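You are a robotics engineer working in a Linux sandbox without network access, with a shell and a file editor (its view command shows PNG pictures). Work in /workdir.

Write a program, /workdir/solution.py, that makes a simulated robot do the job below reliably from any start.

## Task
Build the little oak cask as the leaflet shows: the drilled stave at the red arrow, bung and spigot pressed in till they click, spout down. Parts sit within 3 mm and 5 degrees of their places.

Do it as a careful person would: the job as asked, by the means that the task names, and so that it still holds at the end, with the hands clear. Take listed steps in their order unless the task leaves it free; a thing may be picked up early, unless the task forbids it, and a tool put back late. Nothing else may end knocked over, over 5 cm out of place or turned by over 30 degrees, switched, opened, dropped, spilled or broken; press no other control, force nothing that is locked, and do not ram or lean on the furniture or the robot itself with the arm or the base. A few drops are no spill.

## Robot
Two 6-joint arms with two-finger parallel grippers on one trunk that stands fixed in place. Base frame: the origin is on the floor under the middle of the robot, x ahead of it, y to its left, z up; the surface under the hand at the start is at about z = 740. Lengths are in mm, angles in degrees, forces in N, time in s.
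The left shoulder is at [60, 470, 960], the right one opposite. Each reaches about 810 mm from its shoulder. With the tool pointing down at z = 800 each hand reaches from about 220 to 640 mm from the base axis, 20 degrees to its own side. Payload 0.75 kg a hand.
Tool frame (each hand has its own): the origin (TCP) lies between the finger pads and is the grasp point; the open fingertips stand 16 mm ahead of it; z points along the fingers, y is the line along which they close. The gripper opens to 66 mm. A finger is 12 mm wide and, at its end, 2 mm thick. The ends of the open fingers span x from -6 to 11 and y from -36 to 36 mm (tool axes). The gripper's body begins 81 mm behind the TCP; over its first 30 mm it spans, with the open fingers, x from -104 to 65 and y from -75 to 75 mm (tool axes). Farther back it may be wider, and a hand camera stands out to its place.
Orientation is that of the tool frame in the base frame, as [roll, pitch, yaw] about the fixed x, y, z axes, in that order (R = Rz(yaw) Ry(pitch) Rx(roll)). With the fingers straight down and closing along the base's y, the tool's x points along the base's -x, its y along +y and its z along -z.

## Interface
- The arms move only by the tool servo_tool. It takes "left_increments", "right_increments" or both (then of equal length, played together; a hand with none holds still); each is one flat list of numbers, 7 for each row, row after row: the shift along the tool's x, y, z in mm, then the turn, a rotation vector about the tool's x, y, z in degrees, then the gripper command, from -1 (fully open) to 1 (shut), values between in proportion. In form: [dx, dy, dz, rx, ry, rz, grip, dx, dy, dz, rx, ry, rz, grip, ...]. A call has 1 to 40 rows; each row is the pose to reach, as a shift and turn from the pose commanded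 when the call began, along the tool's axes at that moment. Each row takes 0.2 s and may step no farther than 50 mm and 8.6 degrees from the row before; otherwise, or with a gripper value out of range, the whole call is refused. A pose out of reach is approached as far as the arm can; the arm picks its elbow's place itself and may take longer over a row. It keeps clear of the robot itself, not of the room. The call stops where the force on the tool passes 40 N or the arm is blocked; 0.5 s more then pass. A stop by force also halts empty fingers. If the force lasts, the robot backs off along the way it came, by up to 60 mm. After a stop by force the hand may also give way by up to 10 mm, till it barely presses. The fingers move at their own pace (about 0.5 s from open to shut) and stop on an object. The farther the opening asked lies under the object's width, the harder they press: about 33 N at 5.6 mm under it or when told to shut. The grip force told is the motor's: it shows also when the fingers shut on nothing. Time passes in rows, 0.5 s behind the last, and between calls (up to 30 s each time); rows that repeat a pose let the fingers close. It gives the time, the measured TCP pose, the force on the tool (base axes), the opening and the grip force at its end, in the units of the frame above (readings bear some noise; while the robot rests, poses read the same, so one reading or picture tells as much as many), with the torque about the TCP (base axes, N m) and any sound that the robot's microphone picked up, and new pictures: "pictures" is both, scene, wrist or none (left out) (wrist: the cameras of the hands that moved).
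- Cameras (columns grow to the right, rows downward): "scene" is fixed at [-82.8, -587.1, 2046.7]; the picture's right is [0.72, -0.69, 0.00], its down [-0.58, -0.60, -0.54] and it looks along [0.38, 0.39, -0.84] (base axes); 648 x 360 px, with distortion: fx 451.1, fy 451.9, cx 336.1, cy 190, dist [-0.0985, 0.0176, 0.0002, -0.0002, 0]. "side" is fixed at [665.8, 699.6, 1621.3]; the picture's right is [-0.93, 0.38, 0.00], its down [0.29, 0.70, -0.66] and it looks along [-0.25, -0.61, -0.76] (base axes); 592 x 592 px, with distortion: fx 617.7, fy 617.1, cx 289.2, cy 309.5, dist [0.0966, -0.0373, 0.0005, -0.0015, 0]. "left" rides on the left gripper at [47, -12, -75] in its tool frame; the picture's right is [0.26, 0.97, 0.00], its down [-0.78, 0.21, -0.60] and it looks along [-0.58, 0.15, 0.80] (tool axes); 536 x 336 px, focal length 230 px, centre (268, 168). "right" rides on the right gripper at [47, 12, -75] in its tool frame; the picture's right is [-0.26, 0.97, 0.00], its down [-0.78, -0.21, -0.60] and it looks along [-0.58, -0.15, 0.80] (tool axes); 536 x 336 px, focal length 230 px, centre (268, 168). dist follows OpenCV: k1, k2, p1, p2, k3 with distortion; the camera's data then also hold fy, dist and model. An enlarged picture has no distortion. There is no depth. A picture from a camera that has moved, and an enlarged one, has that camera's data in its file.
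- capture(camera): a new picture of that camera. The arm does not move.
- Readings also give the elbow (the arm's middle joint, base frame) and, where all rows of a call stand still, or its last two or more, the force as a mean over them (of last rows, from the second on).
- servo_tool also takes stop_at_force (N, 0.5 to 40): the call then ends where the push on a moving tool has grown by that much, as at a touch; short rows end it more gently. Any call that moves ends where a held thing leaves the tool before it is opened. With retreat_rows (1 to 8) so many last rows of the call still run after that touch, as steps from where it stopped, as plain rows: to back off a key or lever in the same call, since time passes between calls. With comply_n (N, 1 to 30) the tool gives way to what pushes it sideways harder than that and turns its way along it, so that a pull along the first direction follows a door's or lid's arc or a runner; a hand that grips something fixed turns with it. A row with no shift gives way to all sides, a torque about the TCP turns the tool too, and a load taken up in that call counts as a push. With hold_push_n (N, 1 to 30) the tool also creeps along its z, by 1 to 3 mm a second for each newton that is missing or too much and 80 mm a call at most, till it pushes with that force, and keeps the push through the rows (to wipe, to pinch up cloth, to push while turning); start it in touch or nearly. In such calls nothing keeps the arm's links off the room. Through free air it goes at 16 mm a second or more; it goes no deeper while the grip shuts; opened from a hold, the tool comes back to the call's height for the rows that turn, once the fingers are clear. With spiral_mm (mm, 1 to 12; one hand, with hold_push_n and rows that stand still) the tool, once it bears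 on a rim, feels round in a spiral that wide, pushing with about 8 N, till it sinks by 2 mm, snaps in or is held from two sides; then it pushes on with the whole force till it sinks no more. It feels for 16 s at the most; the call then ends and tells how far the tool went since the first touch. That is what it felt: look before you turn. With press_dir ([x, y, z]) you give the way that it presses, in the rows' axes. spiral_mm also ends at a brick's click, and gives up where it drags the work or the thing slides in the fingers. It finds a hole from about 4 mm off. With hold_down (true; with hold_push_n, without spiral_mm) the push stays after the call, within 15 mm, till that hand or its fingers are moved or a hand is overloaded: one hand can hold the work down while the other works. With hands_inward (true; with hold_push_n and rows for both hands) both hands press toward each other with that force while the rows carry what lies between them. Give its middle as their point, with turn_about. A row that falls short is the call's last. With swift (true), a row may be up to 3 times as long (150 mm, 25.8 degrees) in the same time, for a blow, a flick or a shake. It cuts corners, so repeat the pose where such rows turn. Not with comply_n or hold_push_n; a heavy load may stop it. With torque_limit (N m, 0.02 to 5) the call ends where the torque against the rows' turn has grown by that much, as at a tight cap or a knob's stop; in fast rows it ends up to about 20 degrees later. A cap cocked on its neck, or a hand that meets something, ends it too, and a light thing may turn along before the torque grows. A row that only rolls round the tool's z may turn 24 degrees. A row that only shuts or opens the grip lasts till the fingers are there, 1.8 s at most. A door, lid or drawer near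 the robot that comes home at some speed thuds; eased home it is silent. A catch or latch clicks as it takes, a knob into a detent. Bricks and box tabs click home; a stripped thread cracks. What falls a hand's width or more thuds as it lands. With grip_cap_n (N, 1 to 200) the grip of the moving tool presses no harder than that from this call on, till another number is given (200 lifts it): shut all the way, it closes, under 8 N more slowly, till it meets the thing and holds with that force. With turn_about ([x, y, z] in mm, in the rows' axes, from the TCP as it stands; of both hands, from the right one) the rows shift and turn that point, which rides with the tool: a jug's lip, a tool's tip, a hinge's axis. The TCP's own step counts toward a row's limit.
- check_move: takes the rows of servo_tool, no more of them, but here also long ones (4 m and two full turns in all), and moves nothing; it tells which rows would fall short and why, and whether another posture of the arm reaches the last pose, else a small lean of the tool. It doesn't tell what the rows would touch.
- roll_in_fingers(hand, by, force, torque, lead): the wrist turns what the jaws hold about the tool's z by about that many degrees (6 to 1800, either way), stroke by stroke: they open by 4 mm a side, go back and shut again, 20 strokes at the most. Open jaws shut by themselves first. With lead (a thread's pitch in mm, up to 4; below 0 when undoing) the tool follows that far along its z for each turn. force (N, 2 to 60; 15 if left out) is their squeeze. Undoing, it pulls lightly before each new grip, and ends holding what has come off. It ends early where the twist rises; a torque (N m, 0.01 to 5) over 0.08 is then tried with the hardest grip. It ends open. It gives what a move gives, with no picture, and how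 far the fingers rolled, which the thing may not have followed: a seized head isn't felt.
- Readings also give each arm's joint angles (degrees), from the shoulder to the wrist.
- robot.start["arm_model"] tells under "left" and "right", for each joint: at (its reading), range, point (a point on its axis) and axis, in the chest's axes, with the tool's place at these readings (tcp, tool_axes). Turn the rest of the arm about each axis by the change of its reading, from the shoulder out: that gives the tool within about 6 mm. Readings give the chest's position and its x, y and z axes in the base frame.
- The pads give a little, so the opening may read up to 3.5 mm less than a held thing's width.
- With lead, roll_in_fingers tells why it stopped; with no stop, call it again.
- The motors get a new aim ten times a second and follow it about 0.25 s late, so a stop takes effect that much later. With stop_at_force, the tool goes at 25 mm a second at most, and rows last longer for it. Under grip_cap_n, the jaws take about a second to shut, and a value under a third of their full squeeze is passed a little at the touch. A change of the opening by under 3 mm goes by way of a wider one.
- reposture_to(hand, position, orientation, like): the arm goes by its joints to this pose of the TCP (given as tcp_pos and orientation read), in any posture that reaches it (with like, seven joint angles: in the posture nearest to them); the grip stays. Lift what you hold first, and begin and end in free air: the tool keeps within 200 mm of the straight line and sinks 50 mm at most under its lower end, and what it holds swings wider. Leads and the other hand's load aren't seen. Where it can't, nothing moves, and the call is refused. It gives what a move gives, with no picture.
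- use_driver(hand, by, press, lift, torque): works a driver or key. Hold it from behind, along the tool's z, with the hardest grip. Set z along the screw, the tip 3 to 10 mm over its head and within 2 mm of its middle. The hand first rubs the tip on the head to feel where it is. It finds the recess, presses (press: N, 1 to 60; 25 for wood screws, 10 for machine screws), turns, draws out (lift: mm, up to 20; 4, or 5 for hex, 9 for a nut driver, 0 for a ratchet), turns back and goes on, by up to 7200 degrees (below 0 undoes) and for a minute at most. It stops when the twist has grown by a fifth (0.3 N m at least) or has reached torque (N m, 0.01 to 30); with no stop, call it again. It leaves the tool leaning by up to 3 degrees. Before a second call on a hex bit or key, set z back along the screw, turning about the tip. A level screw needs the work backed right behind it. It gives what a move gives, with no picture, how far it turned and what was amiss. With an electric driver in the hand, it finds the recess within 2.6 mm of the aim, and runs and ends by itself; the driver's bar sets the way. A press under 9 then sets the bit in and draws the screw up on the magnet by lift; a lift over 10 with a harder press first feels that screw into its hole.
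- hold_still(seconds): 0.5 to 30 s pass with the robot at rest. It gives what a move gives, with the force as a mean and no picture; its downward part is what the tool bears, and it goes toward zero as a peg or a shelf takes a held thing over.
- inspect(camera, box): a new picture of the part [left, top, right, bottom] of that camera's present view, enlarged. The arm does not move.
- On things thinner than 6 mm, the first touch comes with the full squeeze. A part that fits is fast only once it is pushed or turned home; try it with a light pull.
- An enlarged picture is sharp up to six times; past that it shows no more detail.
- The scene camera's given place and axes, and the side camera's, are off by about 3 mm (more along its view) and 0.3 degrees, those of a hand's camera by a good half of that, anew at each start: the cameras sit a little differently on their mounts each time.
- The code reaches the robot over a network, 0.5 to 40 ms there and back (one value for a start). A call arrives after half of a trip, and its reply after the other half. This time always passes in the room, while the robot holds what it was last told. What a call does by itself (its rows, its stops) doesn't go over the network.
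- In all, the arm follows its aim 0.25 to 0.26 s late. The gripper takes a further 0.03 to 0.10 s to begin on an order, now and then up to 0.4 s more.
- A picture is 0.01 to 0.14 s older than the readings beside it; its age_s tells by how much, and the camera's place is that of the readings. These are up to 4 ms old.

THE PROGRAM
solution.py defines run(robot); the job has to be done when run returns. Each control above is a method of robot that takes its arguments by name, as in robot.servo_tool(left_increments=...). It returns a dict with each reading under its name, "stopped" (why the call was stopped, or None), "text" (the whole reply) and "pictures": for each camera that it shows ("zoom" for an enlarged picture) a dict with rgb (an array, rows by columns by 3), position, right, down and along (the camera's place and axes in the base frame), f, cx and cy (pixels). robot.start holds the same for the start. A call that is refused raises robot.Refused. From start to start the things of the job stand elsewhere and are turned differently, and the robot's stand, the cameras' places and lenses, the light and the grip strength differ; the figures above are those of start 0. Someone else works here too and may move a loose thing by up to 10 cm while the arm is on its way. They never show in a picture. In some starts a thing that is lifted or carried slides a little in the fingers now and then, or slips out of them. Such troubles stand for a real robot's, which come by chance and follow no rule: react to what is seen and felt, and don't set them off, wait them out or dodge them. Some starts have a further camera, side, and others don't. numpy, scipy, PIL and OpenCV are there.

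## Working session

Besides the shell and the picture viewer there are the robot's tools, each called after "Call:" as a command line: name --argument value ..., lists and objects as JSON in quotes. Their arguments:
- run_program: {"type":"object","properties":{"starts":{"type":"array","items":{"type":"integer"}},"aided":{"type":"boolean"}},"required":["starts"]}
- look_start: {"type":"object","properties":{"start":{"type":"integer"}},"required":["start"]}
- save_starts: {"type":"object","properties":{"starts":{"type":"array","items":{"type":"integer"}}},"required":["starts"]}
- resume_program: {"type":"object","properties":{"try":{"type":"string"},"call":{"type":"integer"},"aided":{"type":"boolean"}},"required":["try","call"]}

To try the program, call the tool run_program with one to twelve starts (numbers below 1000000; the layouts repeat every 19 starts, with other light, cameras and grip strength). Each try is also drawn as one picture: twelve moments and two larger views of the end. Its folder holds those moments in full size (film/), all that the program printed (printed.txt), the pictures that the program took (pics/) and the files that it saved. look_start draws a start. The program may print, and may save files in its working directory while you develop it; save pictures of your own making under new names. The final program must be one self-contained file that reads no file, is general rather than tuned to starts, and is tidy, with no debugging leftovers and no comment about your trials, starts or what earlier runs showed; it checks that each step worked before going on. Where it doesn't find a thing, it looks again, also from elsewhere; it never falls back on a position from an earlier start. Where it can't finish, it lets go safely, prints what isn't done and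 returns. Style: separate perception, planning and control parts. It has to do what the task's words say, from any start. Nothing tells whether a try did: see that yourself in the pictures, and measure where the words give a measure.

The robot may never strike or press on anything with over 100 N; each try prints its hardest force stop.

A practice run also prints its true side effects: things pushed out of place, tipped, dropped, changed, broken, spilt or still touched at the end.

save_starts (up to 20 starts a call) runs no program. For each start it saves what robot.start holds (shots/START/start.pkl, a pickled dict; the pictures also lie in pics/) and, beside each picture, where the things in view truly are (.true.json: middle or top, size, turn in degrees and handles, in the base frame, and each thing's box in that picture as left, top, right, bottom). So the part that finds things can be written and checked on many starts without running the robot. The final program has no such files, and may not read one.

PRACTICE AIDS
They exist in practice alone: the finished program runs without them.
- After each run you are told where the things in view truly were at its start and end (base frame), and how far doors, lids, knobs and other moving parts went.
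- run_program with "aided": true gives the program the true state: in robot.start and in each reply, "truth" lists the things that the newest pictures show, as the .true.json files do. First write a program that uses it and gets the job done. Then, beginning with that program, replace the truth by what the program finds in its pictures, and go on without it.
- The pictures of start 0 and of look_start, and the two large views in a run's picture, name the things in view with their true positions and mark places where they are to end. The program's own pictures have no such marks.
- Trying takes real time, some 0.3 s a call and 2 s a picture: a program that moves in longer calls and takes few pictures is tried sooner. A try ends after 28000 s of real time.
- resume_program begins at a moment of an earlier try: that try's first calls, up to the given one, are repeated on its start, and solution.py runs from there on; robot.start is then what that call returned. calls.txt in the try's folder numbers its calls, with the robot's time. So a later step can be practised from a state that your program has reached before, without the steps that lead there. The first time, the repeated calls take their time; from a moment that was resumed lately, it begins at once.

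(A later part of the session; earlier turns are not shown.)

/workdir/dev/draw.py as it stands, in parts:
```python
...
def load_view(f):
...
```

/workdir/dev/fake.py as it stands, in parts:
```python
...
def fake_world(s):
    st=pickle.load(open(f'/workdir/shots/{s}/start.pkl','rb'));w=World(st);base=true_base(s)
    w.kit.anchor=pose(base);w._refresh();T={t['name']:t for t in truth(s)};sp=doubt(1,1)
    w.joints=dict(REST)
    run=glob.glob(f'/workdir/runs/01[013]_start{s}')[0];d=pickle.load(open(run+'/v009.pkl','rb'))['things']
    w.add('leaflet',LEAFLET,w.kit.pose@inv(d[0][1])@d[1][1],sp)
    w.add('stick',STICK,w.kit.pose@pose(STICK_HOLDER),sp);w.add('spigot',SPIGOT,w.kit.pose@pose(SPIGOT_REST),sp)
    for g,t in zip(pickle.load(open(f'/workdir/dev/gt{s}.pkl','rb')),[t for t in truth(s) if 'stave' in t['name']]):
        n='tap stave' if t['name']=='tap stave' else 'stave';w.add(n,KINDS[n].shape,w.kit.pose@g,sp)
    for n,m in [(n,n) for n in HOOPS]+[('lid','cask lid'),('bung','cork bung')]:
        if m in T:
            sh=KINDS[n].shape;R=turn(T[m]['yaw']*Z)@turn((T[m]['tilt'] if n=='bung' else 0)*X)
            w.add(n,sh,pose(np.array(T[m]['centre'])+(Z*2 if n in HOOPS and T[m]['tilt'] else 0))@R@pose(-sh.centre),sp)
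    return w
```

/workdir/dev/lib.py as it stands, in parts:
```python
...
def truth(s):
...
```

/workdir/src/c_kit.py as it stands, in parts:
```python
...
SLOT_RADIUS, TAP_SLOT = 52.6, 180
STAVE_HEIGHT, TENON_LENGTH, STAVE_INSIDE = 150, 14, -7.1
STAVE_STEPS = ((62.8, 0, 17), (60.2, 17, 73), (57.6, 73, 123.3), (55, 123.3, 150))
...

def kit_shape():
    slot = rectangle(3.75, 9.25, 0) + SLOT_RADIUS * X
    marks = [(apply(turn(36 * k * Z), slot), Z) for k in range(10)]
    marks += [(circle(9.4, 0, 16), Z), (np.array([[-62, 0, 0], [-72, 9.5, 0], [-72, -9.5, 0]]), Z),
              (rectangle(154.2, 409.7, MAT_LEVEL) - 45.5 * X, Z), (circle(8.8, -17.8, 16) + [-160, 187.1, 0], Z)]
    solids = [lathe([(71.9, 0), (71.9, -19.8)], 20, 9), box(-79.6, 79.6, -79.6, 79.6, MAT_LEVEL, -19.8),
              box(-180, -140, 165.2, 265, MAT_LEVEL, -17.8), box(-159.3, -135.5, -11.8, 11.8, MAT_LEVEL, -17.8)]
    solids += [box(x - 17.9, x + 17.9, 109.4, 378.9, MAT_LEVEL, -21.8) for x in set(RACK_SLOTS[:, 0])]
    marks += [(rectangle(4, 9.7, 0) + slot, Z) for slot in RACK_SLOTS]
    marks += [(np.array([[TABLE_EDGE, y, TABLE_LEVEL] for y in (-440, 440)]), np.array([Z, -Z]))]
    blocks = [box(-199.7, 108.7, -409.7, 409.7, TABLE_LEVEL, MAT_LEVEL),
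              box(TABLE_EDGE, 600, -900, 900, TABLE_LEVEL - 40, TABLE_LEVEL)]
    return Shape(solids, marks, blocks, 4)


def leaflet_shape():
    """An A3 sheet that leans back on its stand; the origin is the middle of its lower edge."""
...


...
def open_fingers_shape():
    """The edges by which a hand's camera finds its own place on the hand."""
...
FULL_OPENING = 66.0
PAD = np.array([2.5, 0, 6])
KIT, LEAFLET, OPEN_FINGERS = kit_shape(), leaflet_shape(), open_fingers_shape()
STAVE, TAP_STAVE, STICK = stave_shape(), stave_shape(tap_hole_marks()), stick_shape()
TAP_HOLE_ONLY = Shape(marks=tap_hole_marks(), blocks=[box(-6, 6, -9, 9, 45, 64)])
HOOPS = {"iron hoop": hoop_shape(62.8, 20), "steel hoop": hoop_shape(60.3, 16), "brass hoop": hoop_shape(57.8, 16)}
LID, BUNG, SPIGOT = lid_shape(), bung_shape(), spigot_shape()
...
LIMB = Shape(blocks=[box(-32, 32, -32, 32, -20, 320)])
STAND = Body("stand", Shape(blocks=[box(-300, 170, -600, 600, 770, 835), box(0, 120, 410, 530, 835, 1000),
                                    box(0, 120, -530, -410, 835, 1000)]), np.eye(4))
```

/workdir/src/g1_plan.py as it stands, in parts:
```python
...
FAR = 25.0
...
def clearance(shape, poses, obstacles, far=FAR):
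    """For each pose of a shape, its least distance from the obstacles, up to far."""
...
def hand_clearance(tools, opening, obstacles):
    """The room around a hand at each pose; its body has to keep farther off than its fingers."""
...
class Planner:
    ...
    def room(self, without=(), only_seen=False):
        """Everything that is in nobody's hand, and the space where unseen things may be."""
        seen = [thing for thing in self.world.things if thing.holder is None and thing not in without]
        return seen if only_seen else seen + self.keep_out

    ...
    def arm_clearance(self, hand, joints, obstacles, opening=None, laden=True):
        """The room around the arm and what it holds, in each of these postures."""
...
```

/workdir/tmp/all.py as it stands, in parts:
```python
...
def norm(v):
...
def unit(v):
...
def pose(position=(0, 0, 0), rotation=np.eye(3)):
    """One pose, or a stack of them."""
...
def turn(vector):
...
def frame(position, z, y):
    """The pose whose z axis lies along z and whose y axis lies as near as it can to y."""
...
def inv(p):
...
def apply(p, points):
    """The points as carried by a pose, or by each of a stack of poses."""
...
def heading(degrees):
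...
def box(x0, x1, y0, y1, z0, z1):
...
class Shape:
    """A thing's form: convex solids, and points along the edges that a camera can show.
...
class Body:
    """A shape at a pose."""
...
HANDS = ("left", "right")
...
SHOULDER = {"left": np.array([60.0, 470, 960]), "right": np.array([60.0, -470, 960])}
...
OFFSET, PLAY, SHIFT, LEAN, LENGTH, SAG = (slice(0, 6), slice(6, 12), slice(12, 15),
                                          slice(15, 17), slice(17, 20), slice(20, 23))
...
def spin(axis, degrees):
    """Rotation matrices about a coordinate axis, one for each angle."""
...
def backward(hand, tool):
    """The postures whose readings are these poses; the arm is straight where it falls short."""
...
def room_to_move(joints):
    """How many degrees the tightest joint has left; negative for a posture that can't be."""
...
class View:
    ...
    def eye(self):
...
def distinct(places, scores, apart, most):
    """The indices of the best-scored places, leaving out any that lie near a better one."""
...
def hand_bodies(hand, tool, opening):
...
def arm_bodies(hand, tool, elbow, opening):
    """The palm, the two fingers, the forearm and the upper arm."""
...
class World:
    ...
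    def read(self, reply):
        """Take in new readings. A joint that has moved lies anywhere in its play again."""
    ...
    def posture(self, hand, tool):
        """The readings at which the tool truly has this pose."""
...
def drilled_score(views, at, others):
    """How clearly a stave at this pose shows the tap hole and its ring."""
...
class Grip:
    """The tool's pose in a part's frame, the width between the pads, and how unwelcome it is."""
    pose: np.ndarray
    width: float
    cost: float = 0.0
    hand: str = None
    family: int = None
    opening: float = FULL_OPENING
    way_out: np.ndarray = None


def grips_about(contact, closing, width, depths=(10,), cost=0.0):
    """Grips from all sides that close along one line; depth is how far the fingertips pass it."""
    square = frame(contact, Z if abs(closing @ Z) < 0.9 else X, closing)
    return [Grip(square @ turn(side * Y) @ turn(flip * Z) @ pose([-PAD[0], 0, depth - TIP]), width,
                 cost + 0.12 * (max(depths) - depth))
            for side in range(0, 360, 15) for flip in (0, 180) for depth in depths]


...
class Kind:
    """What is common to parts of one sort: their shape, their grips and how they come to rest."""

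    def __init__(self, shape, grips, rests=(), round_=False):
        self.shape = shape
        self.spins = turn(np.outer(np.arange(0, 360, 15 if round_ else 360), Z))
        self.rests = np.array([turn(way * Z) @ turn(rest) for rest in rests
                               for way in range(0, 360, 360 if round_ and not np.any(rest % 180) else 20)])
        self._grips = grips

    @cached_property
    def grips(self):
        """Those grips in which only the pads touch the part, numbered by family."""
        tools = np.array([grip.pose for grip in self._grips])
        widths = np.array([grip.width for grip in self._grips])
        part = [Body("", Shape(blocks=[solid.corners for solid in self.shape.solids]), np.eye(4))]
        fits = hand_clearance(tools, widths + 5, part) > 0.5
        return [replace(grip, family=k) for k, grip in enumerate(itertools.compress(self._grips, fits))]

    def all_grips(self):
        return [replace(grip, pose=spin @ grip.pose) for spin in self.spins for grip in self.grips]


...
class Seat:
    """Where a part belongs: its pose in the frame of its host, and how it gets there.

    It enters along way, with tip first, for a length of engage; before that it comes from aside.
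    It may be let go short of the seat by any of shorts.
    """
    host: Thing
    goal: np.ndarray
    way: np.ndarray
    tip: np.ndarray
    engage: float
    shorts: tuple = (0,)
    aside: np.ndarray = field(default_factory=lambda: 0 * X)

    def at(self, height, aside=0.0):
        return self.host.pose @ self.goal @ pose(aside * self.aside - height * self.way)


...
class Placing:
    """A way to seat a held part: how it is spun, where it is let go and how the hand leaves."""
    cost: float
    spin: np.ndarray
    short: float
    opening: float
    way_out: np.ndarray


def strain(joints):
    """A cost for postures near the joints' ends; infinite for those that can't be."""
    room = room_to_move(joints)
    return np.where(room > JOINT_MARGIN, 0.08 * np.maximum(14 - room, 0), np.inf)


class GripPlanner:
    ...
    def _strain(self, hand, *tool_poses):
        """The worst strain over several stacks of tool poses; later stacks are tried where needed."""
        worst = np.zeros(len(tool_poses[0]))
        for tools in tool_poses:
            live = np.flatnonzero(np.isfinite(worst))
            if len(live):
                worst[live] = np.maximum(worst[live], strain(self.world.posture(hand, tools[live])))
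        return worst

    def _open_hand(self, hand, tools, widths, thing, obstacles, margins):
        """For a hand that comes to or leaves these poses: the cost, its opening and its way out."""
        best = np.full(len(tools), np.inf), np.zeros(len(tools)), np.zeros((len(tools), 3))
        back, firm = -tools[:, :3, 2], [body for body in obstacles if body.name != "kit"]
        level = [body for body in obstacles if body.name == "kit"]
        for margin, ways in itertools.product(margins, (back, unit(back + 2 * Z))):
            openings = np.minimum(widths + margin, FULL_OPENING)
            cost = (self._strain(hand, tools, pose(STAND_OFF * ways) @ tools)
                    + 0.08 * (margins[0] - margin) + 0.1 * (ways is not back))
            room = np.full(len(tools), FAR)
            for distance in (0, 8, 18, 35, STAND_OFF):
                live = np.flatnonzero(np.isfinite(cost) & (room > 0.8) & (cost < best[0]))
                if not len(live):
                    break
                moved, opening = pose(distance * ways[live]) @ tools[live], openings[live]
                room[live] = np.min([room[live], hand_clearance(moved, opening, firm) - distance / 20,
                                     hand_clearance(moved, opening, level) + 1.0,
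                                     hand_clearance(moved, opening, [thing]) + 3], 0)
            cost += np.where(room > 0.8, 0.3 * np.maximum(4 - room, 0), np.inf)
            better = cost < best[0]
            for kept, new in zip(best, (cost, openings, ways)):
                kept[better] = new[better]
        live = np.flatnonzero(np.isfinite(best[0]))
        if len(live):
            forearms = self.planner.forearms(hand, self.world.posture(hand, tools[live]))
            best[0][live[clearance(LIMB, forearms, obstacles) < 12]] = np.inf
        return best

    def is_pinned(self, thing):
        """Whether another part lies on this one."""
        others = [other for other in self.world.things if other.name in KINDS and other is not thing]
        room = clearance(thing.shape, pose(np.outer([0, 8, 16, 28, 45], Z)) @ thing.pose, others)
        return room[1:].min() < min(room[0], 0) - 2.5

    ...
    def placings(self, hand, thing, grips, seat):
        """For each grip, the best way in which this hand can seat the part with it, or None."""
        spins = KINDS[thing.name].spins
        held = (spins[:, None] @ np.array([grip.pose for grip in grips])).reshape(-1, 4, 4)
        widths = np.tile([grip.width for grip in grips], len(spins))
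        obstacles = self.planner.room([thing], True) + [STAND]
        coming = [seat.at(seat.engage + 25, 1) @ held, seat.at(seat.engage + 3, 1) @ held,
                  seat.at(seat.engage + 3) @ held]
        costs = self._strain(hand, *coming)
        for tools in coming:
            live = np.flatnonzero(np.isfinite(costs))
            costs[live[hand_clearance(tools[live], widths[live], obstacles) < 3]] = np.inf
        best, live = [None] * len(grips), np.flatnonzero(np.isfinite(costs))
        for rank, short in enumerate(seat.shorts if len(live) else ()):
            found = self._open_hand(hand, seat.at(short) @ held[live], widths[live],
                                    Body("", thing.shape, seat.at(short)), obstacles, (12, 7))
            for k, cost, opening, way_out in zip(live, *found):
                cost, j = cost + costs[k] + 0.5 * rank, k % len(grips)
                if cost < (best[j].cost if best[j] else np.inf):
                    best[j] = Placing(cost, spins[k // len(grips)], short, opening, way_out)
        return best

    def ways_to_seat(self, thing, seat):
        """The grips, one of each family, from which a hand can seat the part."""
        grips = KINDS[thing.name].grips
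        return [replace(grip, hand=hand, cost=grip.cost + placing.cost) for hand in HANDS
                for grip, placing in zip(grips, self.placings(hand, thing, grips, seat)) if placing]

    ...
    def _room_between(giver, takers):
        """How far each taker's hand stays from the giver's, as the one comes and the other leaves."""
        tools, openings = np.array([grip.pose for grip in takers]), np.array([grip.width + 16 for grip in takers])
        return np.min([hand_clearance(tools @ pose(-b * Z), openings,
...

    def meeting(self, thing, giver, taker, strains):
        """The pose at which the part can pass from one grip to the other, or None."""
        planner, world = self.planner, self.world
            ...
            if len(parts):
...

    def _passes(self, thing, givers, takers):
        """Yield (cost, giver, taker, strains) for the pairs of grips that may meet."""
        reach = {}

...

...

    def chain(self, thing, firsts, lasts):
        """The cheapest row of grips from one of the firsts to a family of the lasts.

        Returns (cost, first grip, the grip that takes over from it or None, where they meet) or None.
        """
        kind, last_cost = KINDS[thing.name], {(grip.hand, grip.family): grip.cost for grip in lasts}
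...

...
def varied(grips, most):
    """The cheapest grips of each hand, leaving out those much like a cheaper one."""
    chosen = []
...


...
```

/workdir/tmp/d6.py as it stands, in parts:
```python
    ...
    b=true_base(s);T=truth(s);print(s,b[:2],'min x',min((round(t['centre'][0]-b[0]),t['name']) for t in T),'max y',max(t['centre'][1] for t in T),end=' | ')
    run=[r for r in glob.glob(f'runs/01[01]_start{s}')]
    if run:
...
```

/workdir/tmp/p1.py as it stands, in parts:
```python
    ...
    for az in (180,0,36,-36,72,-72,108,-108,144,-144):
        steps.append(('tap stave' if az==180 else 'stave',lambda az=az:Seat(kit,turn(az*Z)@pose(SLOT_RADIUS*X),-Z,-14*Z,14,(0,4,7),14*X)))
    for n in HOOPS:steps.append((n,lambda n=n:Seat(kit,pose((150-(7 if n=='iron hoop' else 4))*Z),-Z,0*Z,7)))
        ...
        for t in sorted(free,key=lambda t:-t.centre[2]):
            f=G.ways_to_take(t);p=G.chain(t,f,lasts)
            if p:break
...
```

```bash
cd /workdir && cp -r src old/src2 && python - <<'E'
p='src/c_kit.py';s=open(p).read()
s=s.replace('''def kit_shape():
''','''def kit_shapes():
    """The kit as the cameras see it; the base, racks and holders alone; the mat and the table alone."""
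''')
s=s.replace('''    return Shape(solids, marks, blocks, 4)
''','''    return Shape(solids, marks, blocks, 4), Shape(blocks=solids), Shape(blocks=blocks)
''')
s=s.replace('''KIT, LEAFLET, OPEN_FINGERS = kit_shape(), leaflet_shape(), open_fingers_shape()
''','''KIT, FIXTURES, FLOOR = kit_shapes()
LEAFLET, OPEN_FINGERS = leaflet_shape(), open_fingers_shape()
''')
open(p,'w').write(s)
p='src/g1_plan.py';s=open(p).read()
s=s.replace('''        seen = [thing for thing in self.world.things if thing.holder is None and thing not in without]
''','''        kit = self.world.kit
        seen = [Body("floor", FLOOR, kit.pose), Body("fixtures", FIXTURES, kit.pose)]
        seen += [thing for thing in self.world.things if thing.holder is None and thing not in (kit, *without)]
''')
open(p,'w').write(s)
E
cat > src/g2_grips.py <<'E'


# ======================================================================================
# Planning: how each part can be gripped, and the chain of grips from where it lies to its seat.
# ======================================================================================

TIP = 16.0
STAND_OFF = 60.0
JOINT_MARGIN = 3.0
HAND_OVER_COST = 2.0


@dataclass
class Grip:
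    """The tool's pose in a part's frame, the width between the pads, and how unwelcome it is."""
    pose: np.ndarray
    width: float
    cost: float = 0.0
    hand: str = None
    family: int = -1
    opening: float = FULL_OPENING
    way_out: np.ndarray = None


def grips_about(contact, closing, width, depths=(10,), cost=0.0):
    """Grips from all sides that close along one line; depth is how far the fingertips pass it."""
    square = frame(contact, Z if abs(closing @ Z) < 0.9 else X, closing)
    return [Grip(square @ turn(side * Y) @ turn(flip * Z) @ pose([-PAD[0], 0, depth - TIP]), width,
                 cost + 0.12 * (max(depths) - depth))
            for side in range(0, 360, 15) for flip in (0, 180) for depth in depths]


def stave_radius(height):
    radii, _, tops = np.array(STAVE_STEPS).T
    return radii[np.searchsorted(tops, height)]


def stave_grips():
    """Grips across a stave's thickness and across its width."""
    grips = []
    for height in (30, 58, 86, 110, 135, 142):
        radius = stave_radius(height)
        outside, corner = radius - SLOT_RADIUS, radius * heading(17.4) - SLOT_RADIUS * X
        grips += grips_about([(outside + STAVE_INSIDE) / 2, 0, height], X, outside - STAVE_INSIDE,
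                             cost=0.3 * (height > 140))
        grips += grips_about([corner[0], 0, height], Y, 2 * corner[1], (7,), 0.2 + 0.4 * (height > 140))
    return grips


def slanted_stave_grips(count=60000):
    """The poses, widths and costs of grips across a stave's width that are shallow or askew."""
    random = np.random.default_rng(3)
    height, inset, side = random.uniform([8, -4, 0], [142, 10, 360], (count, 3)).T
    skew, roll = (random.uniform(-1, 1, (2, count)) * random.uniform(0, [[42], [30]], (2, count)))
    corner = stave_radius(height)[:, None] * heading(17.4) - SLOT_RADIUS * X
    widths = 2 * corner[:, 1] / np.cos(np.radians(skew)) + 0.3 * np.abs(skew)
    poses = (pose(np.c_[corner[:, 0] - inset, 0 * height, height], spin(0, skew) @ spin(2, roll) @ spin(1, side)
                  @ spin(2, 180 * random.integers(2, size=count))) @ pose([-4, 0, 5 - TIP]))
    pads = np.array([apply(poses @ pose(way * corner[:, 1:2] * Y), box(-1, 8.8, 0, 0, -5, 15.5))[..., 0]
                     for way in (1, -1)])
    low, high = pads.min(2), pads.max(2)
    bite = (np.minimum(high, corner[:, 0]) - np.maximum(low, STAVE_INSIDE)).min(0)
    past_corner = np.minimum(high - corner[:, 0], corner[:, 0] - low).min(0)
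    costs = (0.3 + (skew / 16) ** 2 + (roll / 20) ** 2 + 0.3 * np.maximum(7 - bite, 0)
             + 0.08 * np.maximum(3 - past_corner, 0) + 0.04 * np.maximum(np.abs(height - 75) - 55, 0))
    return poses[bite > 3], widths[bite > 3], costs[bite > 3]


class Kind:
    """What is common to parts of one sort: their shape, their grips and how they come to rest."""

    def __init__(self, shape, grips, rests=(), spin_step=360):
        self.shape, self._grips = shape, grips
        self.spins = turn(np.outer(np.arange(0, 360, spin_step), Z))
        self.rests = np.array([turn(way * Z) @ turn(rest) for rest in rests
                               for way in range(0, 360, 360 if spin_step < 360 and not np.any(rest % 180) else 20)])

    @cached_property
    def grips(self):
        """Those grips in which only the pads touch the part, numbered by family."""
        tools = np.array([grip.pose for grip in self._grips])
        widths = np.array([grip.width for grip in self._grips])
        part = [Body("", Shape(blocks=[solid.corners for solid in self.shape.solids]), np.eye(4))]
        fits = hand_clearance(tools, widths + 5, part) > 0.5
        return [replace(grip, family=k) for k, grip in enumerate(itertools.compress(self._grips, fits))]

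    def all_grips(self):
        return [replace(grip, pose=spin @ grip.pose) for spin in self.spins for grip in self.grips]

    def first_grips(self):
        """The poses, widths, costs and families of all grips by which the part may be taken up."""
        table = [np.array(column) for column in zip(*[(g.pose, g.width, g.cost, g.family) for g in self.all_grips()])]
        if self.shape in (STAVE, TAP_STAVE):
            slanted = slanted_stave_grips()
            table = map(np.concatenate, zip(table, (*slanted, np.full(len(slanted[0]), -1))))
        return table


def hoop_kind(shape):
    radius, _, height = shape.corners.max(0)
    grips = [grip for grip in grips_about([radius - 1, 0, height - 3], X, 2.1, (6,)) if grip.pose[2, 2] < -0.3]
    return Kind(shape, grips, [0 * X], 15)


KINDS = {
    "stick": Kind(STICK, [grip for height in (40, 80, 106) for grip in grips_about(height * Z, Y, 17.2, (7,))],
                  [90 * X], 30),
    "tap stave": Kind(TAP_STAVE, stave_grips()),
    "stave": Kind(STAVE, stave_grips()),
    **{name: hoop_kind(shape) for name, shape in HOOPS.items()},
    "lid": Kind(LID, grips_about(17.5 * Z, Y, 40, (8, 5)), [0 * X, 180 * X], 30),
    "bung": Kind(BUNG, grips_about(8 * Z, Y, 27.8, (8, 5)), [0 * X, 68 * X, 180 * X], 30),
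    "spigot": Kind(SPIGOT, grips_about([-21, 0, 1], Y, 15, (7, 4)) + grips_about([-15, 0, 7.1], Z, 29.1, (5, 2), 1),
                   [90 * X, -90 * X]),
}


@dataclass
class Seat:
    """Where a part belongs: its pose in the frame of its host, and how it gets there.

    It enters along way, with tip first, for a length of engage; before that it comes from aside.
    It may be let go short of the seat by any of shorts.
    """
    host: Thing
    goal: np.ndarray
    way: np.ndarray
    tip: np.ndarray
    engage: float
    shorts: tuple = (0,)
    aside: np.ndarray = field(default_factory=lambda: 0 * X)

    def at(self, height, aside=0.0):
        return self.host.pose @ self.goal @ pose(aside * self.aside - height * self.way)


@dataclass
class Placing:
    """A way to seat a held part: how it is spun, where it is let go and how the hand leaves."""
    cost: float
    spin: np.ndarray
    short: float
    opening: float
    way_out: np.ndarray


def strain(joints):
    """A cost for postures near the joints' ends; infinite for those that can't be."""
    room = room_to_move(joints)
    return np.where(room > JOINT_MARGIN, 0.08 * np.maximum(14 - room, 0), np.inf)


def cheapest_first(costs, size, most):
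    """The indices of the finite costs, in batches."""
    order = np.argsort(costs)[:min(np.isfinite(costs).sum(), most)]
    return [order[k:k + size] for k in range(0, len(order), size)]


class GripPlanner:
    def __init__(self, planner):
        self.planner, self.world = planner, planner.world
        random = np.random.default_rng(2)
        self.meetings = pose(random.uniform([310, -170, 880], [520, 170, 1080], (2000, 3)),
                             Rotation.random(2000, random).as_matrix())

    def _strain(self, hand, *tool_poses):
        """The worst strain over several stacks of tool poses; later stacks are tried where needed."""
        worst = np.where(room_to_move(backward(hand, tool_poses[0])) > -6, 0, np.inf)
        for tools in tool_poses:
            live = np.flatnonzero(np.isfinite(worst))
            if len(live):
                worst[live] = np.maximum(worst[live], strain(self.world.posture(hand, tools[live])))
        return worst

    def _open_hand(self, hand, tools, widths, thing, obstacles, margins):
        """For a hand that comes to or leaves these poses: the cost, its opening and its way out."""
        best = np.full(len(tools), np.inf), np.zeros(len(tools)), np.zeros((len(tools), 3))
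        floor, firm = obstacles[:1], obstacles[1:]
        back = -tools[:, :3, 2]
        for margin in margins:
            openings = np.minimum(widths + margin, FULL_OPENING)
            inside = hand_clearance(tools, openings, floor) + 2
            for bodies, slack in ((firm, 0), ([thing], 2)):
                live = np.flatnonzero(inside > 0.8)
                inside[live] = np.minimum(inside[live], hand_clearance(tools[live], openings[live], bodies) + slack)
            for ways in (back, unit(back + 2 * Z)):
                cost, room = np.full(len(tools), 0.08 * (margins[0] - margin) + 0.1 * (ways is not back)), inside.copy()
                for distance in (8, 20, 38, STAND_OFF):
                    live = np.flatnonzero((room > 0.8) & (cost + 0.3 * np.maximum(4 - room, 0) < best[0]))
                    moved = pose(distance * ways[live]) @ tools[live]
                    room[live] = np.min([room[live], hand_clearance(moved, openings[live], firm) - distance / 20,
                                         hand_clearance(moved, openings[live], [thing]) + 2], 0)
                cost[live] += self._strain(hand, moved)
                cost += np.where(room > 0.8, 0.3 * np.maximum(4 - room, 0), np.inf)
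                better = cost < best[0]
                for kept, new in zip(best, (cost, openings, ways)):
                    kept[better] = new[better]
        live = np.flatnonzero(np.isfinite(best[0]))
        if len(live):
            forearms = self.planner.forearms(hand, self.world.posture(hand, tools[live]))
            best[0][live[clearance(LIMB, forearms, obstacles) < 12]] = np.inf
        return best

    def is_pinned(self, thing):
        """Whether another part lies on this one."""
        others = [other for other in self.world.things if other.name in KINDS and other is not thing]
        room = clearance(thing.shape, pose(np.outer([0, 8, 16, 28, 45], Z)) @ thing.pose, others)
        return room[1:].min() < min(room[0], 0) - 2.5

    def ways_to_take(self, thing, lasts, shunned=()):
        """Grips for a part where it lies, above all those that are among the lasts as well."""
        poses, widths, costs, families = KINDS[thing.name].first_grips()
        tools, ways = thing.pose @ poses, []
        obstacles = self.planner.room([thing], True) + [STAND]
        for place in shunned:
            costs = costs + 1.5 * (norm(apply(tools, -30 * Z) - apply(place, -30 * Z)) < 20)
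        for hand in HANDS:
            own, live = np.full(len(tools), np.inf), np.flatnonzero(tools[:, 2, 2] < 0.3)
            own[live] = costs[live] + self._strain(hand, tools[live], pose(30 * Z) @ tools[live])
            onward = np.where(np.isin(families, [grip.family for grip in lasts if grip.hand == hand]), 0, HAND_OVER_COST)
            found = []
            for batch in cheapest_first(own + onward, 150, 2400):
                found += [Grip(poses[k], widths[k], own[k] + cost, hand, families[k], opening, way_out)
                          for k, cost, opening, way_out in zip(batch, *self._open_hand(
                              hand, tools[batch], widths[batch], thing, obstacles, (18, 12, 7))) if np.isfinite(cost)]
                if len(found) > 30:
                    break
            ways += found
        return ways

    def placings(self, hand, thing, grips, seat, most=120):
        """For each grip, the best way in which this hand can seat the part with it, or None."""
        spins = KINDS[thing.name].spins
        held = (spins[:, None] @ np.array([grip.pose for grip in grips])).reshape(-1, 4, 4)
        widths, costs = np.tile([(grip.width, grip.cost) for grip in grips], (len(spins), 1)).T
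        obstacles = self.planner.room([thing], True) + [STAND]
        coming = [seat.at(seat.engage + 3) @ held, seat.at(seat.engage + 3, 1) @ held,
                  seat.at(seat.engage + 20, 1) @ held]
        costs = costs + self._strain(hand, *coming, seat.at(seat.shorts[-1]) @ held)
        by_grip = costs.reshape(len(spins), -1)
        by_grip[by_grip > np.sort(by_grip, 0)[:5][-1]] = np.inf
        for tools in coming:
            live = np.flatnonzero(np.isfinite(costs))
            costs[live[hand_clearance(tools[live], widths[live], obstacles) < 3]] = np.inf
        best = [None] * len(grips)
        for rank, short in enumerate(seat.shorts):
            live = [k for k in np.argsort(costs) if np.isfinite(costs[k]) and not best[k % len(grips)]][:most]
            found = self._open_hand(hand, seat.at(short) @ held[live], widths[live],
                                    Body("", thing.shape, seat.at(short)), obstacles, (12, 7)) if live else ()
            for k, cost, opening, way_out in zip(live, *found):
                cost, j = cost + costs[k] + 0.5 * rank, k % len(grips)
                if cost < (best[j].cost if best[j] else np.inf):
                    best[j] = Placing(cost, spins[k // len(grips)], short, opening, way_out)
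        return best

    def ways_to_seat(self, thing, seat):
        """The grips, one of each family, from which a hand can seat the part."""
        grips = KINDS[thing.name].grips
        return [replace(grip, hand=hand, cost=placing.cost) for hand in HANDS
                for grip, placing in zip(grips, self.placings(hand, thing, grips, seat)) if placing]

    def _meeting_strain(self, shape, grip):
        tools = self.meetings @ pose(-shape.centre) @ grip.pose
        joints = backward(grip.hand, tools) - self.world.state[self.world.arm_slots[grip.hand]][OFFSET]
        return strain(joints) + np.where(room_to_move(joints) > 8, 0, np.inf)

    @staticmethod
    def _room_between(giver, takers):
        """How far each taker's hand stays from the giver's, as the one comes and the other leaves."""
        tools, openings = np.array([grip.pose for grip in takers]), np.array([grip.width + 16 for grip in takers])
        return np.min([hand_clearance(tools @ pose(-b * Z), openings,
                                      hand_bodies("", giver.pose @ pose(-a * Z), giver.width + 14))
                       for a, b in ((0, 0), (0, 30), (30, 0))], 0)

    def meeting(self, thing, giver, taker, strains):
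        """The pose at which the part can pass from one grip to the other, or None."""
        planner, world = self.planner, self.world
        costs = strains + (self.meetings[:, 2, 3] - 880) / 200
        parts = self.meetings[[k for k in np.argsort(costs)[:30] if np.isfinite(costs[k])]] @ pose(-thing.shape.centre)
        obstacles = planner.room([thing])
        for grip, back in itertools.product((giver, taker), (0, STAND_OFF)):
            if len(parts):
                joints = world.posture(grip.hand, parts @ grip.pose @ pose(-back * Z))
                parts = parts[(room_to_move(joints) > JOINT_MARGIN) & (clearance(thing.shape, parts, obstacles) > 24)
                              & (planner.arm_clearance(grip.hand, joints, obstacles, FULL_OPENING, False) > 20)]
        for part in parts:
            giving = arm_bodies(giver.hand, *world.reach(giver.hand, world.posture(giver.hand, part @ giver.pose)), 40)
            taking = world.posture(taker.hand, part @ taker.pose @ pose(np.outer([0, -STAND_OFF], Z)))
            if (planner.arm_clearance(taker.hand, taking, giving[3:], FULL_OPENING, False).min() > 20
                    and clearance(LIMB, planner.forearms(taker.hand, taking), giving).min() > 24):
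                return part
        return None

    def _passes(self, thing, givers, takers):
        """Yield (cost, giver, taker, strains) for the pairs of grips that may meet."""
        reach = {}

        def strains_of(grip):
            if id(grip) not in reach:
                reach[id(grip)] = self._meeting_strain(thing.shape, grip)
            return reach[id(grip)]

        for giver in givers:
            others = [taker for taker in takers if taker.hand != giver.hand]
            for taker, room in zip(others, self._room_between(giver, others) if others else ()):
                if room > 12:
                    strains = strains_of(giver) + strains_of(taker)
                    count = np.isfinite(strains).sum()
                    if count:
                        yield HAND_OVER_COST + 0.08 * (FAR - room) + 1 / count + strains.min(), giver, taker, strains

    def chain(self, thing, firsts, lasts):
        """The cheapest row of grips from one of the firsts to a family of the lasts.

        Returns (cost, first grip, the grip that takes over from it or None, where they meet) or None.
        """
        kind, last_cost = KINDS[thing.name], {(grip.hand, grip.family): grip.cost for grip in lasts}
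        direct = [(grip.cost + last_cost[grip.hand, grip.family], grip, None, None)
                  for grip in firsts if (grip.hand, grip.family) in last_cost]
        best = min(direct, key=lambda plan: plan[0], default=None)
        if not firsts or not lasts or (best and best[0] < 2.5 + min(g.cost for g in firsts) + min(last_cost.values())):
            return best
        firsts, lasts = varied(firsts, 10), varied(lasts, 10)
        lasts = [replace(grip, pose=spin @ grip.pose) for grip in lasts for spin in kind.spins[::3]]
        plans = [(giver.cost + cost + taker.cost, giver, taker, strains)
                 for cost, giver, taker, strains in self._passes(thing, firsts, lasts)]
        found = self._first_workable(thing, plans)
        if not found and not best:
            middles = [replace(grip, hand=hand) for hand in HANDS for grip in kind.all_grips() if grip.cost < 0.25]
            middles = [middles[k] for k in self.planner.random.permutation(len(middles))[:140]]
            onward = {}
            for cost, last, middle, strains in self._passes(thing, lasts, middles):
                if np.isfinite(strains).sum() > 3:
                    onward[id(middle)] = min(onward.get(id(middle), np.inf), cost + last.cost)
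            plans = [(giver.cost + cost + taker.cost + onward[id(taker)], giver, taker, strains)
                     for cost, giver, taker, strains in self._passes(thing, firsts, [g for g in middles if id(g) in onward])]
            found = self._first_workable(thing, plans)
        return min(filter(None, (best, found)), key=lambda plan: plan[0], default=None)

    def _first_workable(self, thing, plans):
        for cost, giver, taker, strains in sorted(plans, key=lambda plan: plan[0])[:25]:
            part = self.meeting(thing, giver, taker, strains)
            if part is not None:
                return cost, giver, taker, part
        return None


def varied(grips, most):
    """The cheapest grips of each hand, leaving out those much like a cheaper one."""
    chosen = []
    for hand in HANDS:
        own = [grip for grip in grips if grip.hand == hand]
        if own:
            places = apply(np.array([grip.pose for grip in own]), np.array([0 * X, -50 * Z, 30 * X])).reshape(-1, 9)
            chosen += [own[k] for k in distinct(places, -np.array([grip.cost for grip in own]), 24, most)]
    return chosen
E
cat > tmp/p2.py <<'E'
exec(open('dev/lib.py').read());exec(open('dev/fake.py').read())
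for s in map(int,sys.argv[1:]):
    w=fake_world(s);P=Planner(w);G=GripPlanner(P);st=[t for t in w.things if t.name=='stave'];keep=[t for t in w.things if t.name in('kit','leaflet')];o=[]
    t0=time.process_time()
    for t in st:
        w.things=keep+[t];f=G.ways_to_take(t,[]);b=min(f,key=lambda g:g.cost,default=None);o.append(round(b.cost,1) if b else None)
        if not b or b.cost>3.5:print('  ',s,len(f),b and (round(b.cost,1),b.pose[:3,1].round(2)),'kit',apply(inv(w.kit.pose),t.centre).round(),'axis',t.pose[:3,2],'out',t.pose[:3,0],'r',norm((t.centre-SHOULDER['left'])[:2]).round())
    print(s,o,round(time.process_time()-t0))
E
(python tmp/p2.py 0 1 2 3 4 6 > tmp/o1 & python tmp/p2.py 7 9 13 14 15 16 > tmp/o2; wait); cat tmp/o1 tmp/o2 | sed 's/np.float64//g'
```

```text
0 [(0.2), (0.2), (0.2), (0.0), (1.6), (1.3), (0.3), (0.2), (0.2)] 10
   1 0 None kit [165. 297. -29.] axis [ 0.98 -0.2  -0.08] out [0.21 0.93 0.31] r 688.0
1 [(0.3), (0.2), None, (0.0), (0.3), (3.2), (0.2), (0.2), (1.4)] 9
2 [(1.1), (0.2), (1.3), (1.0), (1.7), (0.7), (0.2), (0.0), (0.2)] 10
3 [(0.2), (0.3), (0.0), (0.9), (0.2), (1.5), (0.7), (0.2), (0.0)] 12
4 [(0.2), (0.5), (1.2), (0.2), (2.3), (0.3), (0.2), (0.2), (0.8)] 10
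6 [(0.2), (0.7), (0.2), (2.0), (0.2), (0.0), (0.2), (0.2), (0.0)] 9
   7 2 ((6.2), array([0.37, 0.81, 0.46])) kit [183. 358. -27.] axis [0.19 0.97 0.18] out [ 0.16 -0.21  0.97] r 666.0
7 [(0.3), (1.1), (6.2), (0.0), (2.0), (1.0), (0.4), (0.0), (0.2)] 12
   9 0 None kit [185. 111. -22.] axis [0.74 0.6  0.31] out [-0.23 -0.2   0.95] r 732.0
9 [(0.3), (0.2), (1.1), (0.6), (0.0), None, (0.4), (0.2), (0.0)] 10
   13 0 None kit [161. 196. -28.] axis [ 0.95  0.32 -0.08] out [ 0.33 -0.89  0.31] r 708.0
   13 0 None kit [ 63. 199. -22.] axis [0.   1.   0.01] out [ 0.96 -0.    0.3 ] r 622.0
13 [(1.8), (1.2), (1.0), (0.0), None, None, (0.4), (0.0), (1.4)] 12
   14 0 None kit [-30. 167. -33.] axis [-0.02  1.   -0.05] out [-0.03 -0.05 -1.  ] r 576.0
14 [(0.0), (0.7), (0.5), (2.6), None, (0.2), (0.2), (0.2), (0.0)] 11
   15 19 ((4.5), array([ 0.24,  0.94, -0.25])) kit [106. 227. -34.] axis [ 0.19  0.98 -0.05] out [ 0.02 -0.06 -1.  ] r 650.0
15 [(1.1), (0.0), (0.6), (0.0), (4.5), (0.0), (0.2), (1.3), (0.2)] 10
16 [(2.2), (1.4), (0.9), (1.7), (0.0), (1.3), (0.2), (1.1), (0.2)] 9
```

```bash
cd /workdir && python - <<'E'
p='src/g2_grips.py';s=open(p).read()
a=s.index('def slanted_stave_grips');b=s.index('class Kind:')
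s=s[:a]+'''def slanted_stave_grips(edgewise, count=50000):
    """The poses, widths and costs of grips that are shallow or askew, across the width or the thickness."""
    random = np.random.default_rng(3)
    height, inset, side = random.uniform([4, -1, 0], [146, 1, 360], (count, 3)).T
    limits = np.array([[42], [30], [4]] if edgewise else [[25], [55], [6]])
    skew, roll, aside = limits * random.uniform(-1, 1, (3, count)) * random.random((3, count)) ** 0.7
    outside, edge = (stave_radius(height)[:, None] * heading(17.4) - SLOT_RADIUS * X).T[:2]
    if edgewise:
        axis, face, middle, half = 0, (STAVE_INSIDE, outside), np.c_[outside - 3 + 7 * inset, aside], edge
        widths = 2 * half / np.cos(np.radians(skew)) + 0.3 * np.abs(skew)
        costs = (skew / 16) ** 2 + (roll / 20) ** 2
    else:
        half = (outside + 2.5 - STAVE_INSIDE) / 2
        axis, face, middle = 1, (-14.2, 14.2), np.c_[STAVE_INSIDE + half + aside, 15 * inset]
        widths = 2 * half + 0.3 * (np.abs(skew) + np.abs(roll))
        costs = (skew / 16) ** 2 + (roll / 28) ** 2
    poses = pose(np.c_[middle, height], spin(2, 90 * axis) @ spin(0, skew) @ spin(2, roll) @ spin(1, side)
                 @ spin(2, 180 * random.integers(2, size=count))) @ pose([-4, 0, 5 - TIP])
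    pads = np.array([apply(poses @ pose(np.outer(way * half, Y)), box(-1, 8.8, 0, 0, -5, 15.5))[..., axis]
                     for way in (1, -1)])
    bite = (np.minimum(pads.max(2), face[1]) - np.maximum(pads.min(2), face[0])).min(0) / (1 + axis)
    costs += 0.4 + 0.3 * np.maximum(8 - bite, 0) + np.abs(aside) / 8 + 0.05 * np.maximum(np.abs(height - 75) - 58, 0)
    return poses[bite > 3], widths[bite > 3], costs[bite > 3]


'''+s[b:]
s=s.replace('''            slanted = slanted_stave_grips()
            table = map(np.concatenate, zip(table, (*slanted, np.full(len(slanted[0]), -1))))
        return table
''','''            for slanted in map(slanted_stave_grips, (True, False)):
                table = map(np.concatenate, zip(table, (*slanted, np.full(len(slanted[0]), -1))))
        return table
''')
open(p,'w').write(s)
E
(python tmp/p2.py 1 7 9 > tmp/o1 & python tmp/p2.py 13 14 15 > tmp/o2; wait); cat tmp/o1 tmp/o2 | sed 's/np.float64//g'
```

```text
1 [(0.3), (0.2), (0.5), (0.0), (0.5), (3.0), (0.2), (0.2), (1.1)] 15
7 [(0.4), (1.0), (1.5), (0.0), (1.6), (1.2), (0.5), (0.0), (0.2)] 15
   9 0 None kit [185. 111. -22.] axis [0.74 0.6  0.31] out [-0.23 -0.2   0.95] r 732.0
9 [(0.3), (0.2), (0.4), (0.6), (0.0), None, (0.4), (0.2), (0.0)] 14
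   13 0 None kit [ 63. 199. -22.] axis [0.   1.   0.01] out [ 0.96 -0.    0.3 ] r 622.0
13 [(1.4), (1.5), (1.0), (0.0), (1.0), None, (0.4), (0.0), (1.0)] 15
   14 0 None kit [-30. 167. -33.] axis [-0.02  1.   -0.05] out [-0.03 -0.05 -1.  ] r 576.0
14 [(0.0), (0.9), (0.5), (2.4), None, (0.2), (0.2), (0.2), (0.0)] 17
   15 22 ((4.6), array([-0.11, -0.9 ,  0.43])) kit [106. 227. -34.] axis [ 0.19  0.98 -0.05] out [ 0.02 -0.06 -1.  ] r 650.0
15 [(1.1), (0.0), (0.8), (0.0), (4.6), (0.0), (0.2), (1.3), (0.2)] 12
```

```bash
cd /workdir && python - <<'E'
p='src/g2_grips.py';s=open(p).read()
s=s.replace('''    def first_grips(self):''','''    @cached_property
    def first_grips(self):''').replace("        return table\n","        return list(table)\n").replace("first_grips()\n","first_grips\n")
open(p,'w').write(s)
p='tmp/p1.py';s=open(p).read()
s=s.replace("G.ways_to_take(t)","G.ways_to_take(t,lasts)").replace("(0,4,7),14*X)","(0,4,7),14*X*(az!=0))")
open(p,'w').write(s)
E
for s in $(seq 0 18); do python -c "
import json,glob
for f in glob.glob('shots/$s/pics/*.true.json')[:1]:
  print($s,[(t['centre'][0]+160,t['centre'][1]-243) for t in json.load(open(f))['things'] if t['name']=='charred stick'],end=' ')"; done; echo
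(python tmp/p1.py 1 > tmp/o1 & python tmp/p1.py 0 > tmp/o2; wait); cat tmp/o1 tmp/o2
```

```text
0 [(518.0, -20.0)] 1 [(568.0, 30.0)] 2 [(518.0, 30.0)] 3 [(518.0, -70.0)] 4 [(518.0, 30.0)] 5 [(518.0, 30.0)] 6 [(518.0, 80.0)] 7 [(518.0, -70.0)] 8 [(518.0, 30.0)] 9 [(468.0, -70.0)] 10 [(468.0, -20.0)] 11 [(518.0, 30.0)] 12 [(518.0, 30.0)] 13 [(518.0, -70.0)] 14 [(568.0, -20.0)] 15 [(568.0, 30.0)] 16 [(518.0, 30.0)] 17 [(518.0, -20.0)] 18 [(518.0, -20.0)] 
layout 1 [568.  30.]
  stick -180: lasts L44 R34 best l:w17,z42,a45 0.0 firsts 138 ('0.0', 'l:w17,z107,a75', '-') 1.4s 0.7s
  tap stave 180: lasts L100 R76 best l:w15,z58,a45 0.0 firsts 129 ('0.0', 'l:w12,z110,a45', '-') 1.8s 1.9s
  stave 0: lasts L2 R0 best l:w33,z136,a60 0.6 firsts 122 ('4.6', 'l:w12,z110,a60', 'r:w15,z58,a105') 0.5s 2.4s
  stave 36: lasts L41 R0 best l:w15,z58,a75 0.0 firsts 56 ('4.8', 'l:w34,z111,a75', 'r:w15,z30,a120') 0.8s 2.8s
  stave -36: lasts L0 R37 best r:w9,z135,a90 0.1 firsts 57 ('2.3', 'l:w36,z31,a75', 'r:w9,z135,a90') 1.1s 1.7s
  stave 72: lasts L39 R0 best l:w12,z86,a75 0.0 firsts 3 ('8.4', 'l:w27,z56,a70', 'r:w9,z135,a60') 1.0s 4.5s
  stave -72: lasts L0 R34 best r:w12,z86,a75 0.0 firsts 39 ('2.8', 'l:w15,z43,a134', 'r:w12,z110,a75') 1.0s 1.9s
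  stave 108: lasts L7 R0 best l:w9,z135,a45 0.1 firsts 43 ('4.6', 'l:w35,z125,a45', 'r:w15,z58,a90') 0.9s 1.9s
  stave -108: lasts L6 R0 best l:w9,z135,a45 0.5 firsts 45 ('6.1', 'l:w36,z37,a58', 'r:w34,z84,a120') 0.7s 2.0s
  stave 144: lasts L0 R1 best r:w9,z142,a45 1.7 firsts 75 ('3.9', 'l:w36,z57,a105', 'r:w9,z142,a45') 0.6s 1.1s
  stave -144: lasts L4 R0 best l:w9,z142,a30 1.3 firsts 89 ('5.5', 'l:w34,z88,a60', 'r:w15,z30,a120') 1.0s 1.8s
  iron hoop 0: lasts L8 R4 best l:w2,z19,a60 0.1 firsts 123 ('0.1', 'r:w2,z20,a45', '-') 1.0s 0.5s
  steel hoop 0: lasts L8 R4 best l:w2,z15,a60 0.2 firsts 126 ('0.2', 'r:w2,z15,a60', '-') 1.0s 1.2s
  brass hoop 0: lasts L8 R4 best l:w2,z15,a60 0.2 firsts 120 ('0.2', 'r:w2,z15,a60', '-') 1.3s 0.8s
  lid 0: lasts L22 R20 best l:w40,z18,a75 0.0 firsts 112 ('0.6', 'r:w40,z18,a60', '-') 3.6s 0.8s
  bung 0: lasts L32 R24 best l:w28,z8,a90 0.4 firsts 63 ('0.7', 'l:w28,z9,a45', '-') 7.7s 1.3s
  spigot 180: lasts L18 R20 best l:w15,z2,a75 0.0 firsts 34 ('0.0', 'l:w15,z3,a45', '-') 1.8s 0.8s
layout 0 [518. -20.]
  stick -180: lasts L44 R40 best l:w17,z42,a45 0.0 firsts 118 ('0.0', 'l:w17,z42,a45', '-') 1.5s 1.2s
  tap stave 180: lasts L96 R114 best l:w15,z30,a60 0.0 firsts 271 ('0.0', 'l:w12,z110,a30', '-') 2.4s 2.9s
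  stave 0: lasts L4 R27 best r:w33,z136,a60 0.2 firsts 124 ('2.5', 'l:w12,z86,a75', 'r:w33,z136,a60') 0.9s 2.1s
  stave 36: lasts L40 R0 best l:w12,z86,a75 0.0 firsts 136 ('3.9', 'r:w39,z7,a144', 'l:w12,z110,a75') 1.0s 3.1s
  stave -36: lasts L0 R48 best r:w15,z58,a75 0.0 firsts 59 ('2.3', 'l:w34,z85,a105', 'r:w9,z135,a45') 1.3s 1.6s
  stave 72: lasts L39 R0 best l:w15,z58,a75 0.0 firsts 59 ('4.2', 'l:w34,z111,a75', 'r:w15,z30,a90') 1.3s 3.0s
  stave -72: lasts L0 R43 best r:w15,z58,a75 0.0 firsts 28 ('4.0', 'l:w37,z82,a91', 'r:w9,z135,a45') 1.4s 3.5s
  stave 108: lasts L6 R6 best r:w9,z135,a45 0.1 firsts 55 ('2.6', 'l:w37,z49,a122', 'r:w9,z135,a45') 1.3s 1.3s
  stave -108: lasts L2 R11 best r:w9,z135,a30 0.0 firsts 38 ('2.4', 'l:w36,z49,a96', 'r:w9,z135,a30') 2.0s 1.3s
  stave 144: lasts L0 R2 best r:w9,z142,a30 0.9 firsts 62 ('3.1', 'l:w36,z28,a120', 'r:w9,z142,a30') 0.6s 0.7s
  stave -144: lasts L2 R0 best l:w9,z142,a30 1.6 firsts 36 ('7.2', 'l:w39,z14,a135', 'r:w34,z84,a120') 0.7s 2.3s
  iron hoop 0: lasts L8 R8 best l:w2,z19,a60 0.1 firsts 118 ('0.1', 'r:w2,z20,a45', '-') 1.6s 0.9s
  steel hoop 0: lasts L8 R8 best l:w2,z15,a60 0.2 firsts 106 ('0.4', 'l:w2,z16,a45', '-') 1.4s 2.6s
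  brass hoop 0: lasts L8 R8 best l:w2,z15,a60 0.2 firsts 109 ('0.4', 'r:w2,z16,a45', '-') 1.4s 0.9s
  lid 0: lasts L22 R30 best l:w40,z18,a75 0.0 firsts 100 ('0.0', 'r:w40,z19,a45', '-') 4.7s 1.3s
  bung 0: lasts L32 R40 best l:w28,z8,a90 0.4 firsts 107 ('1.3', 'l:w28,z9,a45', '-') 8.4s 2.0s
  spigot 180: lasts L16 R22 best l:w15,z2,a60 0.0 firsts 28 ('0.0', 'l:w15,z4,a30', '-') 1.7s 1.0s
```

```bash
cd /workdir && cat >> dev/fake.py <<'E'
def load_run(run,idx):
    V=[load_view(f'{run}/v{k:03d}.pkl') for k in idx if os.path.exists(f'{run}/v{k:03d}.pkl')]
    for v in V:
        b=inv(v.d['things'][0][1]);v.pose=b@v.pose;v.occluders=[Body(o.name,o.shape,b@o.pose) for o in v.occluders]
    return V,[Body('kit',KIT,np.eye(4)),Body('leaflet',LEAFLET,b@v.d['things'][1][1])]
E
cat > tmp/d9.py <<'E'
exec(open('dev/lib.py').read());exec(open('dev/fake.py').read())
for s in (0,1,2,3,4,6,7,9,13,14,15,16):
    V,K=load_run(glob.glob(f'runs/01[01]_start{s}')[0],[*range(2,10),14]);gt=pickle.load(open(f'dev/gt{s}.pkl','rb'));T=[t for t in truth(s) if 'stave' in t['name']]
    B=[Body('',STAVE,g) for g in gt]
    sc=[drilled_score(V,b.pose,K+B) for b in B];k=[t['name'] for t in T].index('tap stave')
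    print(s,round(sc[k],1),np.sort(np.delete(sc,k))[-3:],gt[k][:3,0],gt[k][:3,3])
E
python tmp/d9.py
```

```text
0 10.5 [-5.31 -3.78  0.38] [-1.    0.01  0.01] [-69.6  190.62 -21.6 ]
1 11.1 [-3.3  -1.59  0.  ] [-1.    0.    0.01] [-69.98 191.11 -20.49]
2 5.6 [-5.99 -4.99 -2.58] [-1.   -0.01  0.01] [-70.09 190.61 -20.7 ]
3 4.2 [-4.18 -3.11  0.  ] [-1.    0.01  0.  ] [-69.75 190.25 -21.15]
4 12.6 [-5.44 -4.7  -3.14] [-1. -0. -0.] [-69.39 190.21 -20.93]
6 0.8 [-4.72 -4.21 -2.61] [-1.   -0.01  0.  ] [-69.77 190.85 -22.34]
7 17.7 [-4.21 -1.93 -0.98] [-1.   -0.01  0.  ] [-69.95 190.44 -21.3 ]
9 5.2 [-1.21  0.    0.28] [-1.    0.02  0.  ] [-69.4  190.4  -20.63]
13 4.4 [-4.52 -3.34  1.06] [-1.    0.    0.09] [-69.29 190.51 -20.33]
14 16.7 [-2.77 -1.41 -1.12] [-0.99  0.    0.12] [-68.86 191.84 -17.98]
15 5.5 [-4.83 -3.66 -1.25] [-1.    0.02  0.01] [-69.75 189.59 -22.64]
16 10.4 [-5.14 -2.69 -0.61] [-1.    0.04 -0.  ] [-69.22 189.87 -20.99]
```

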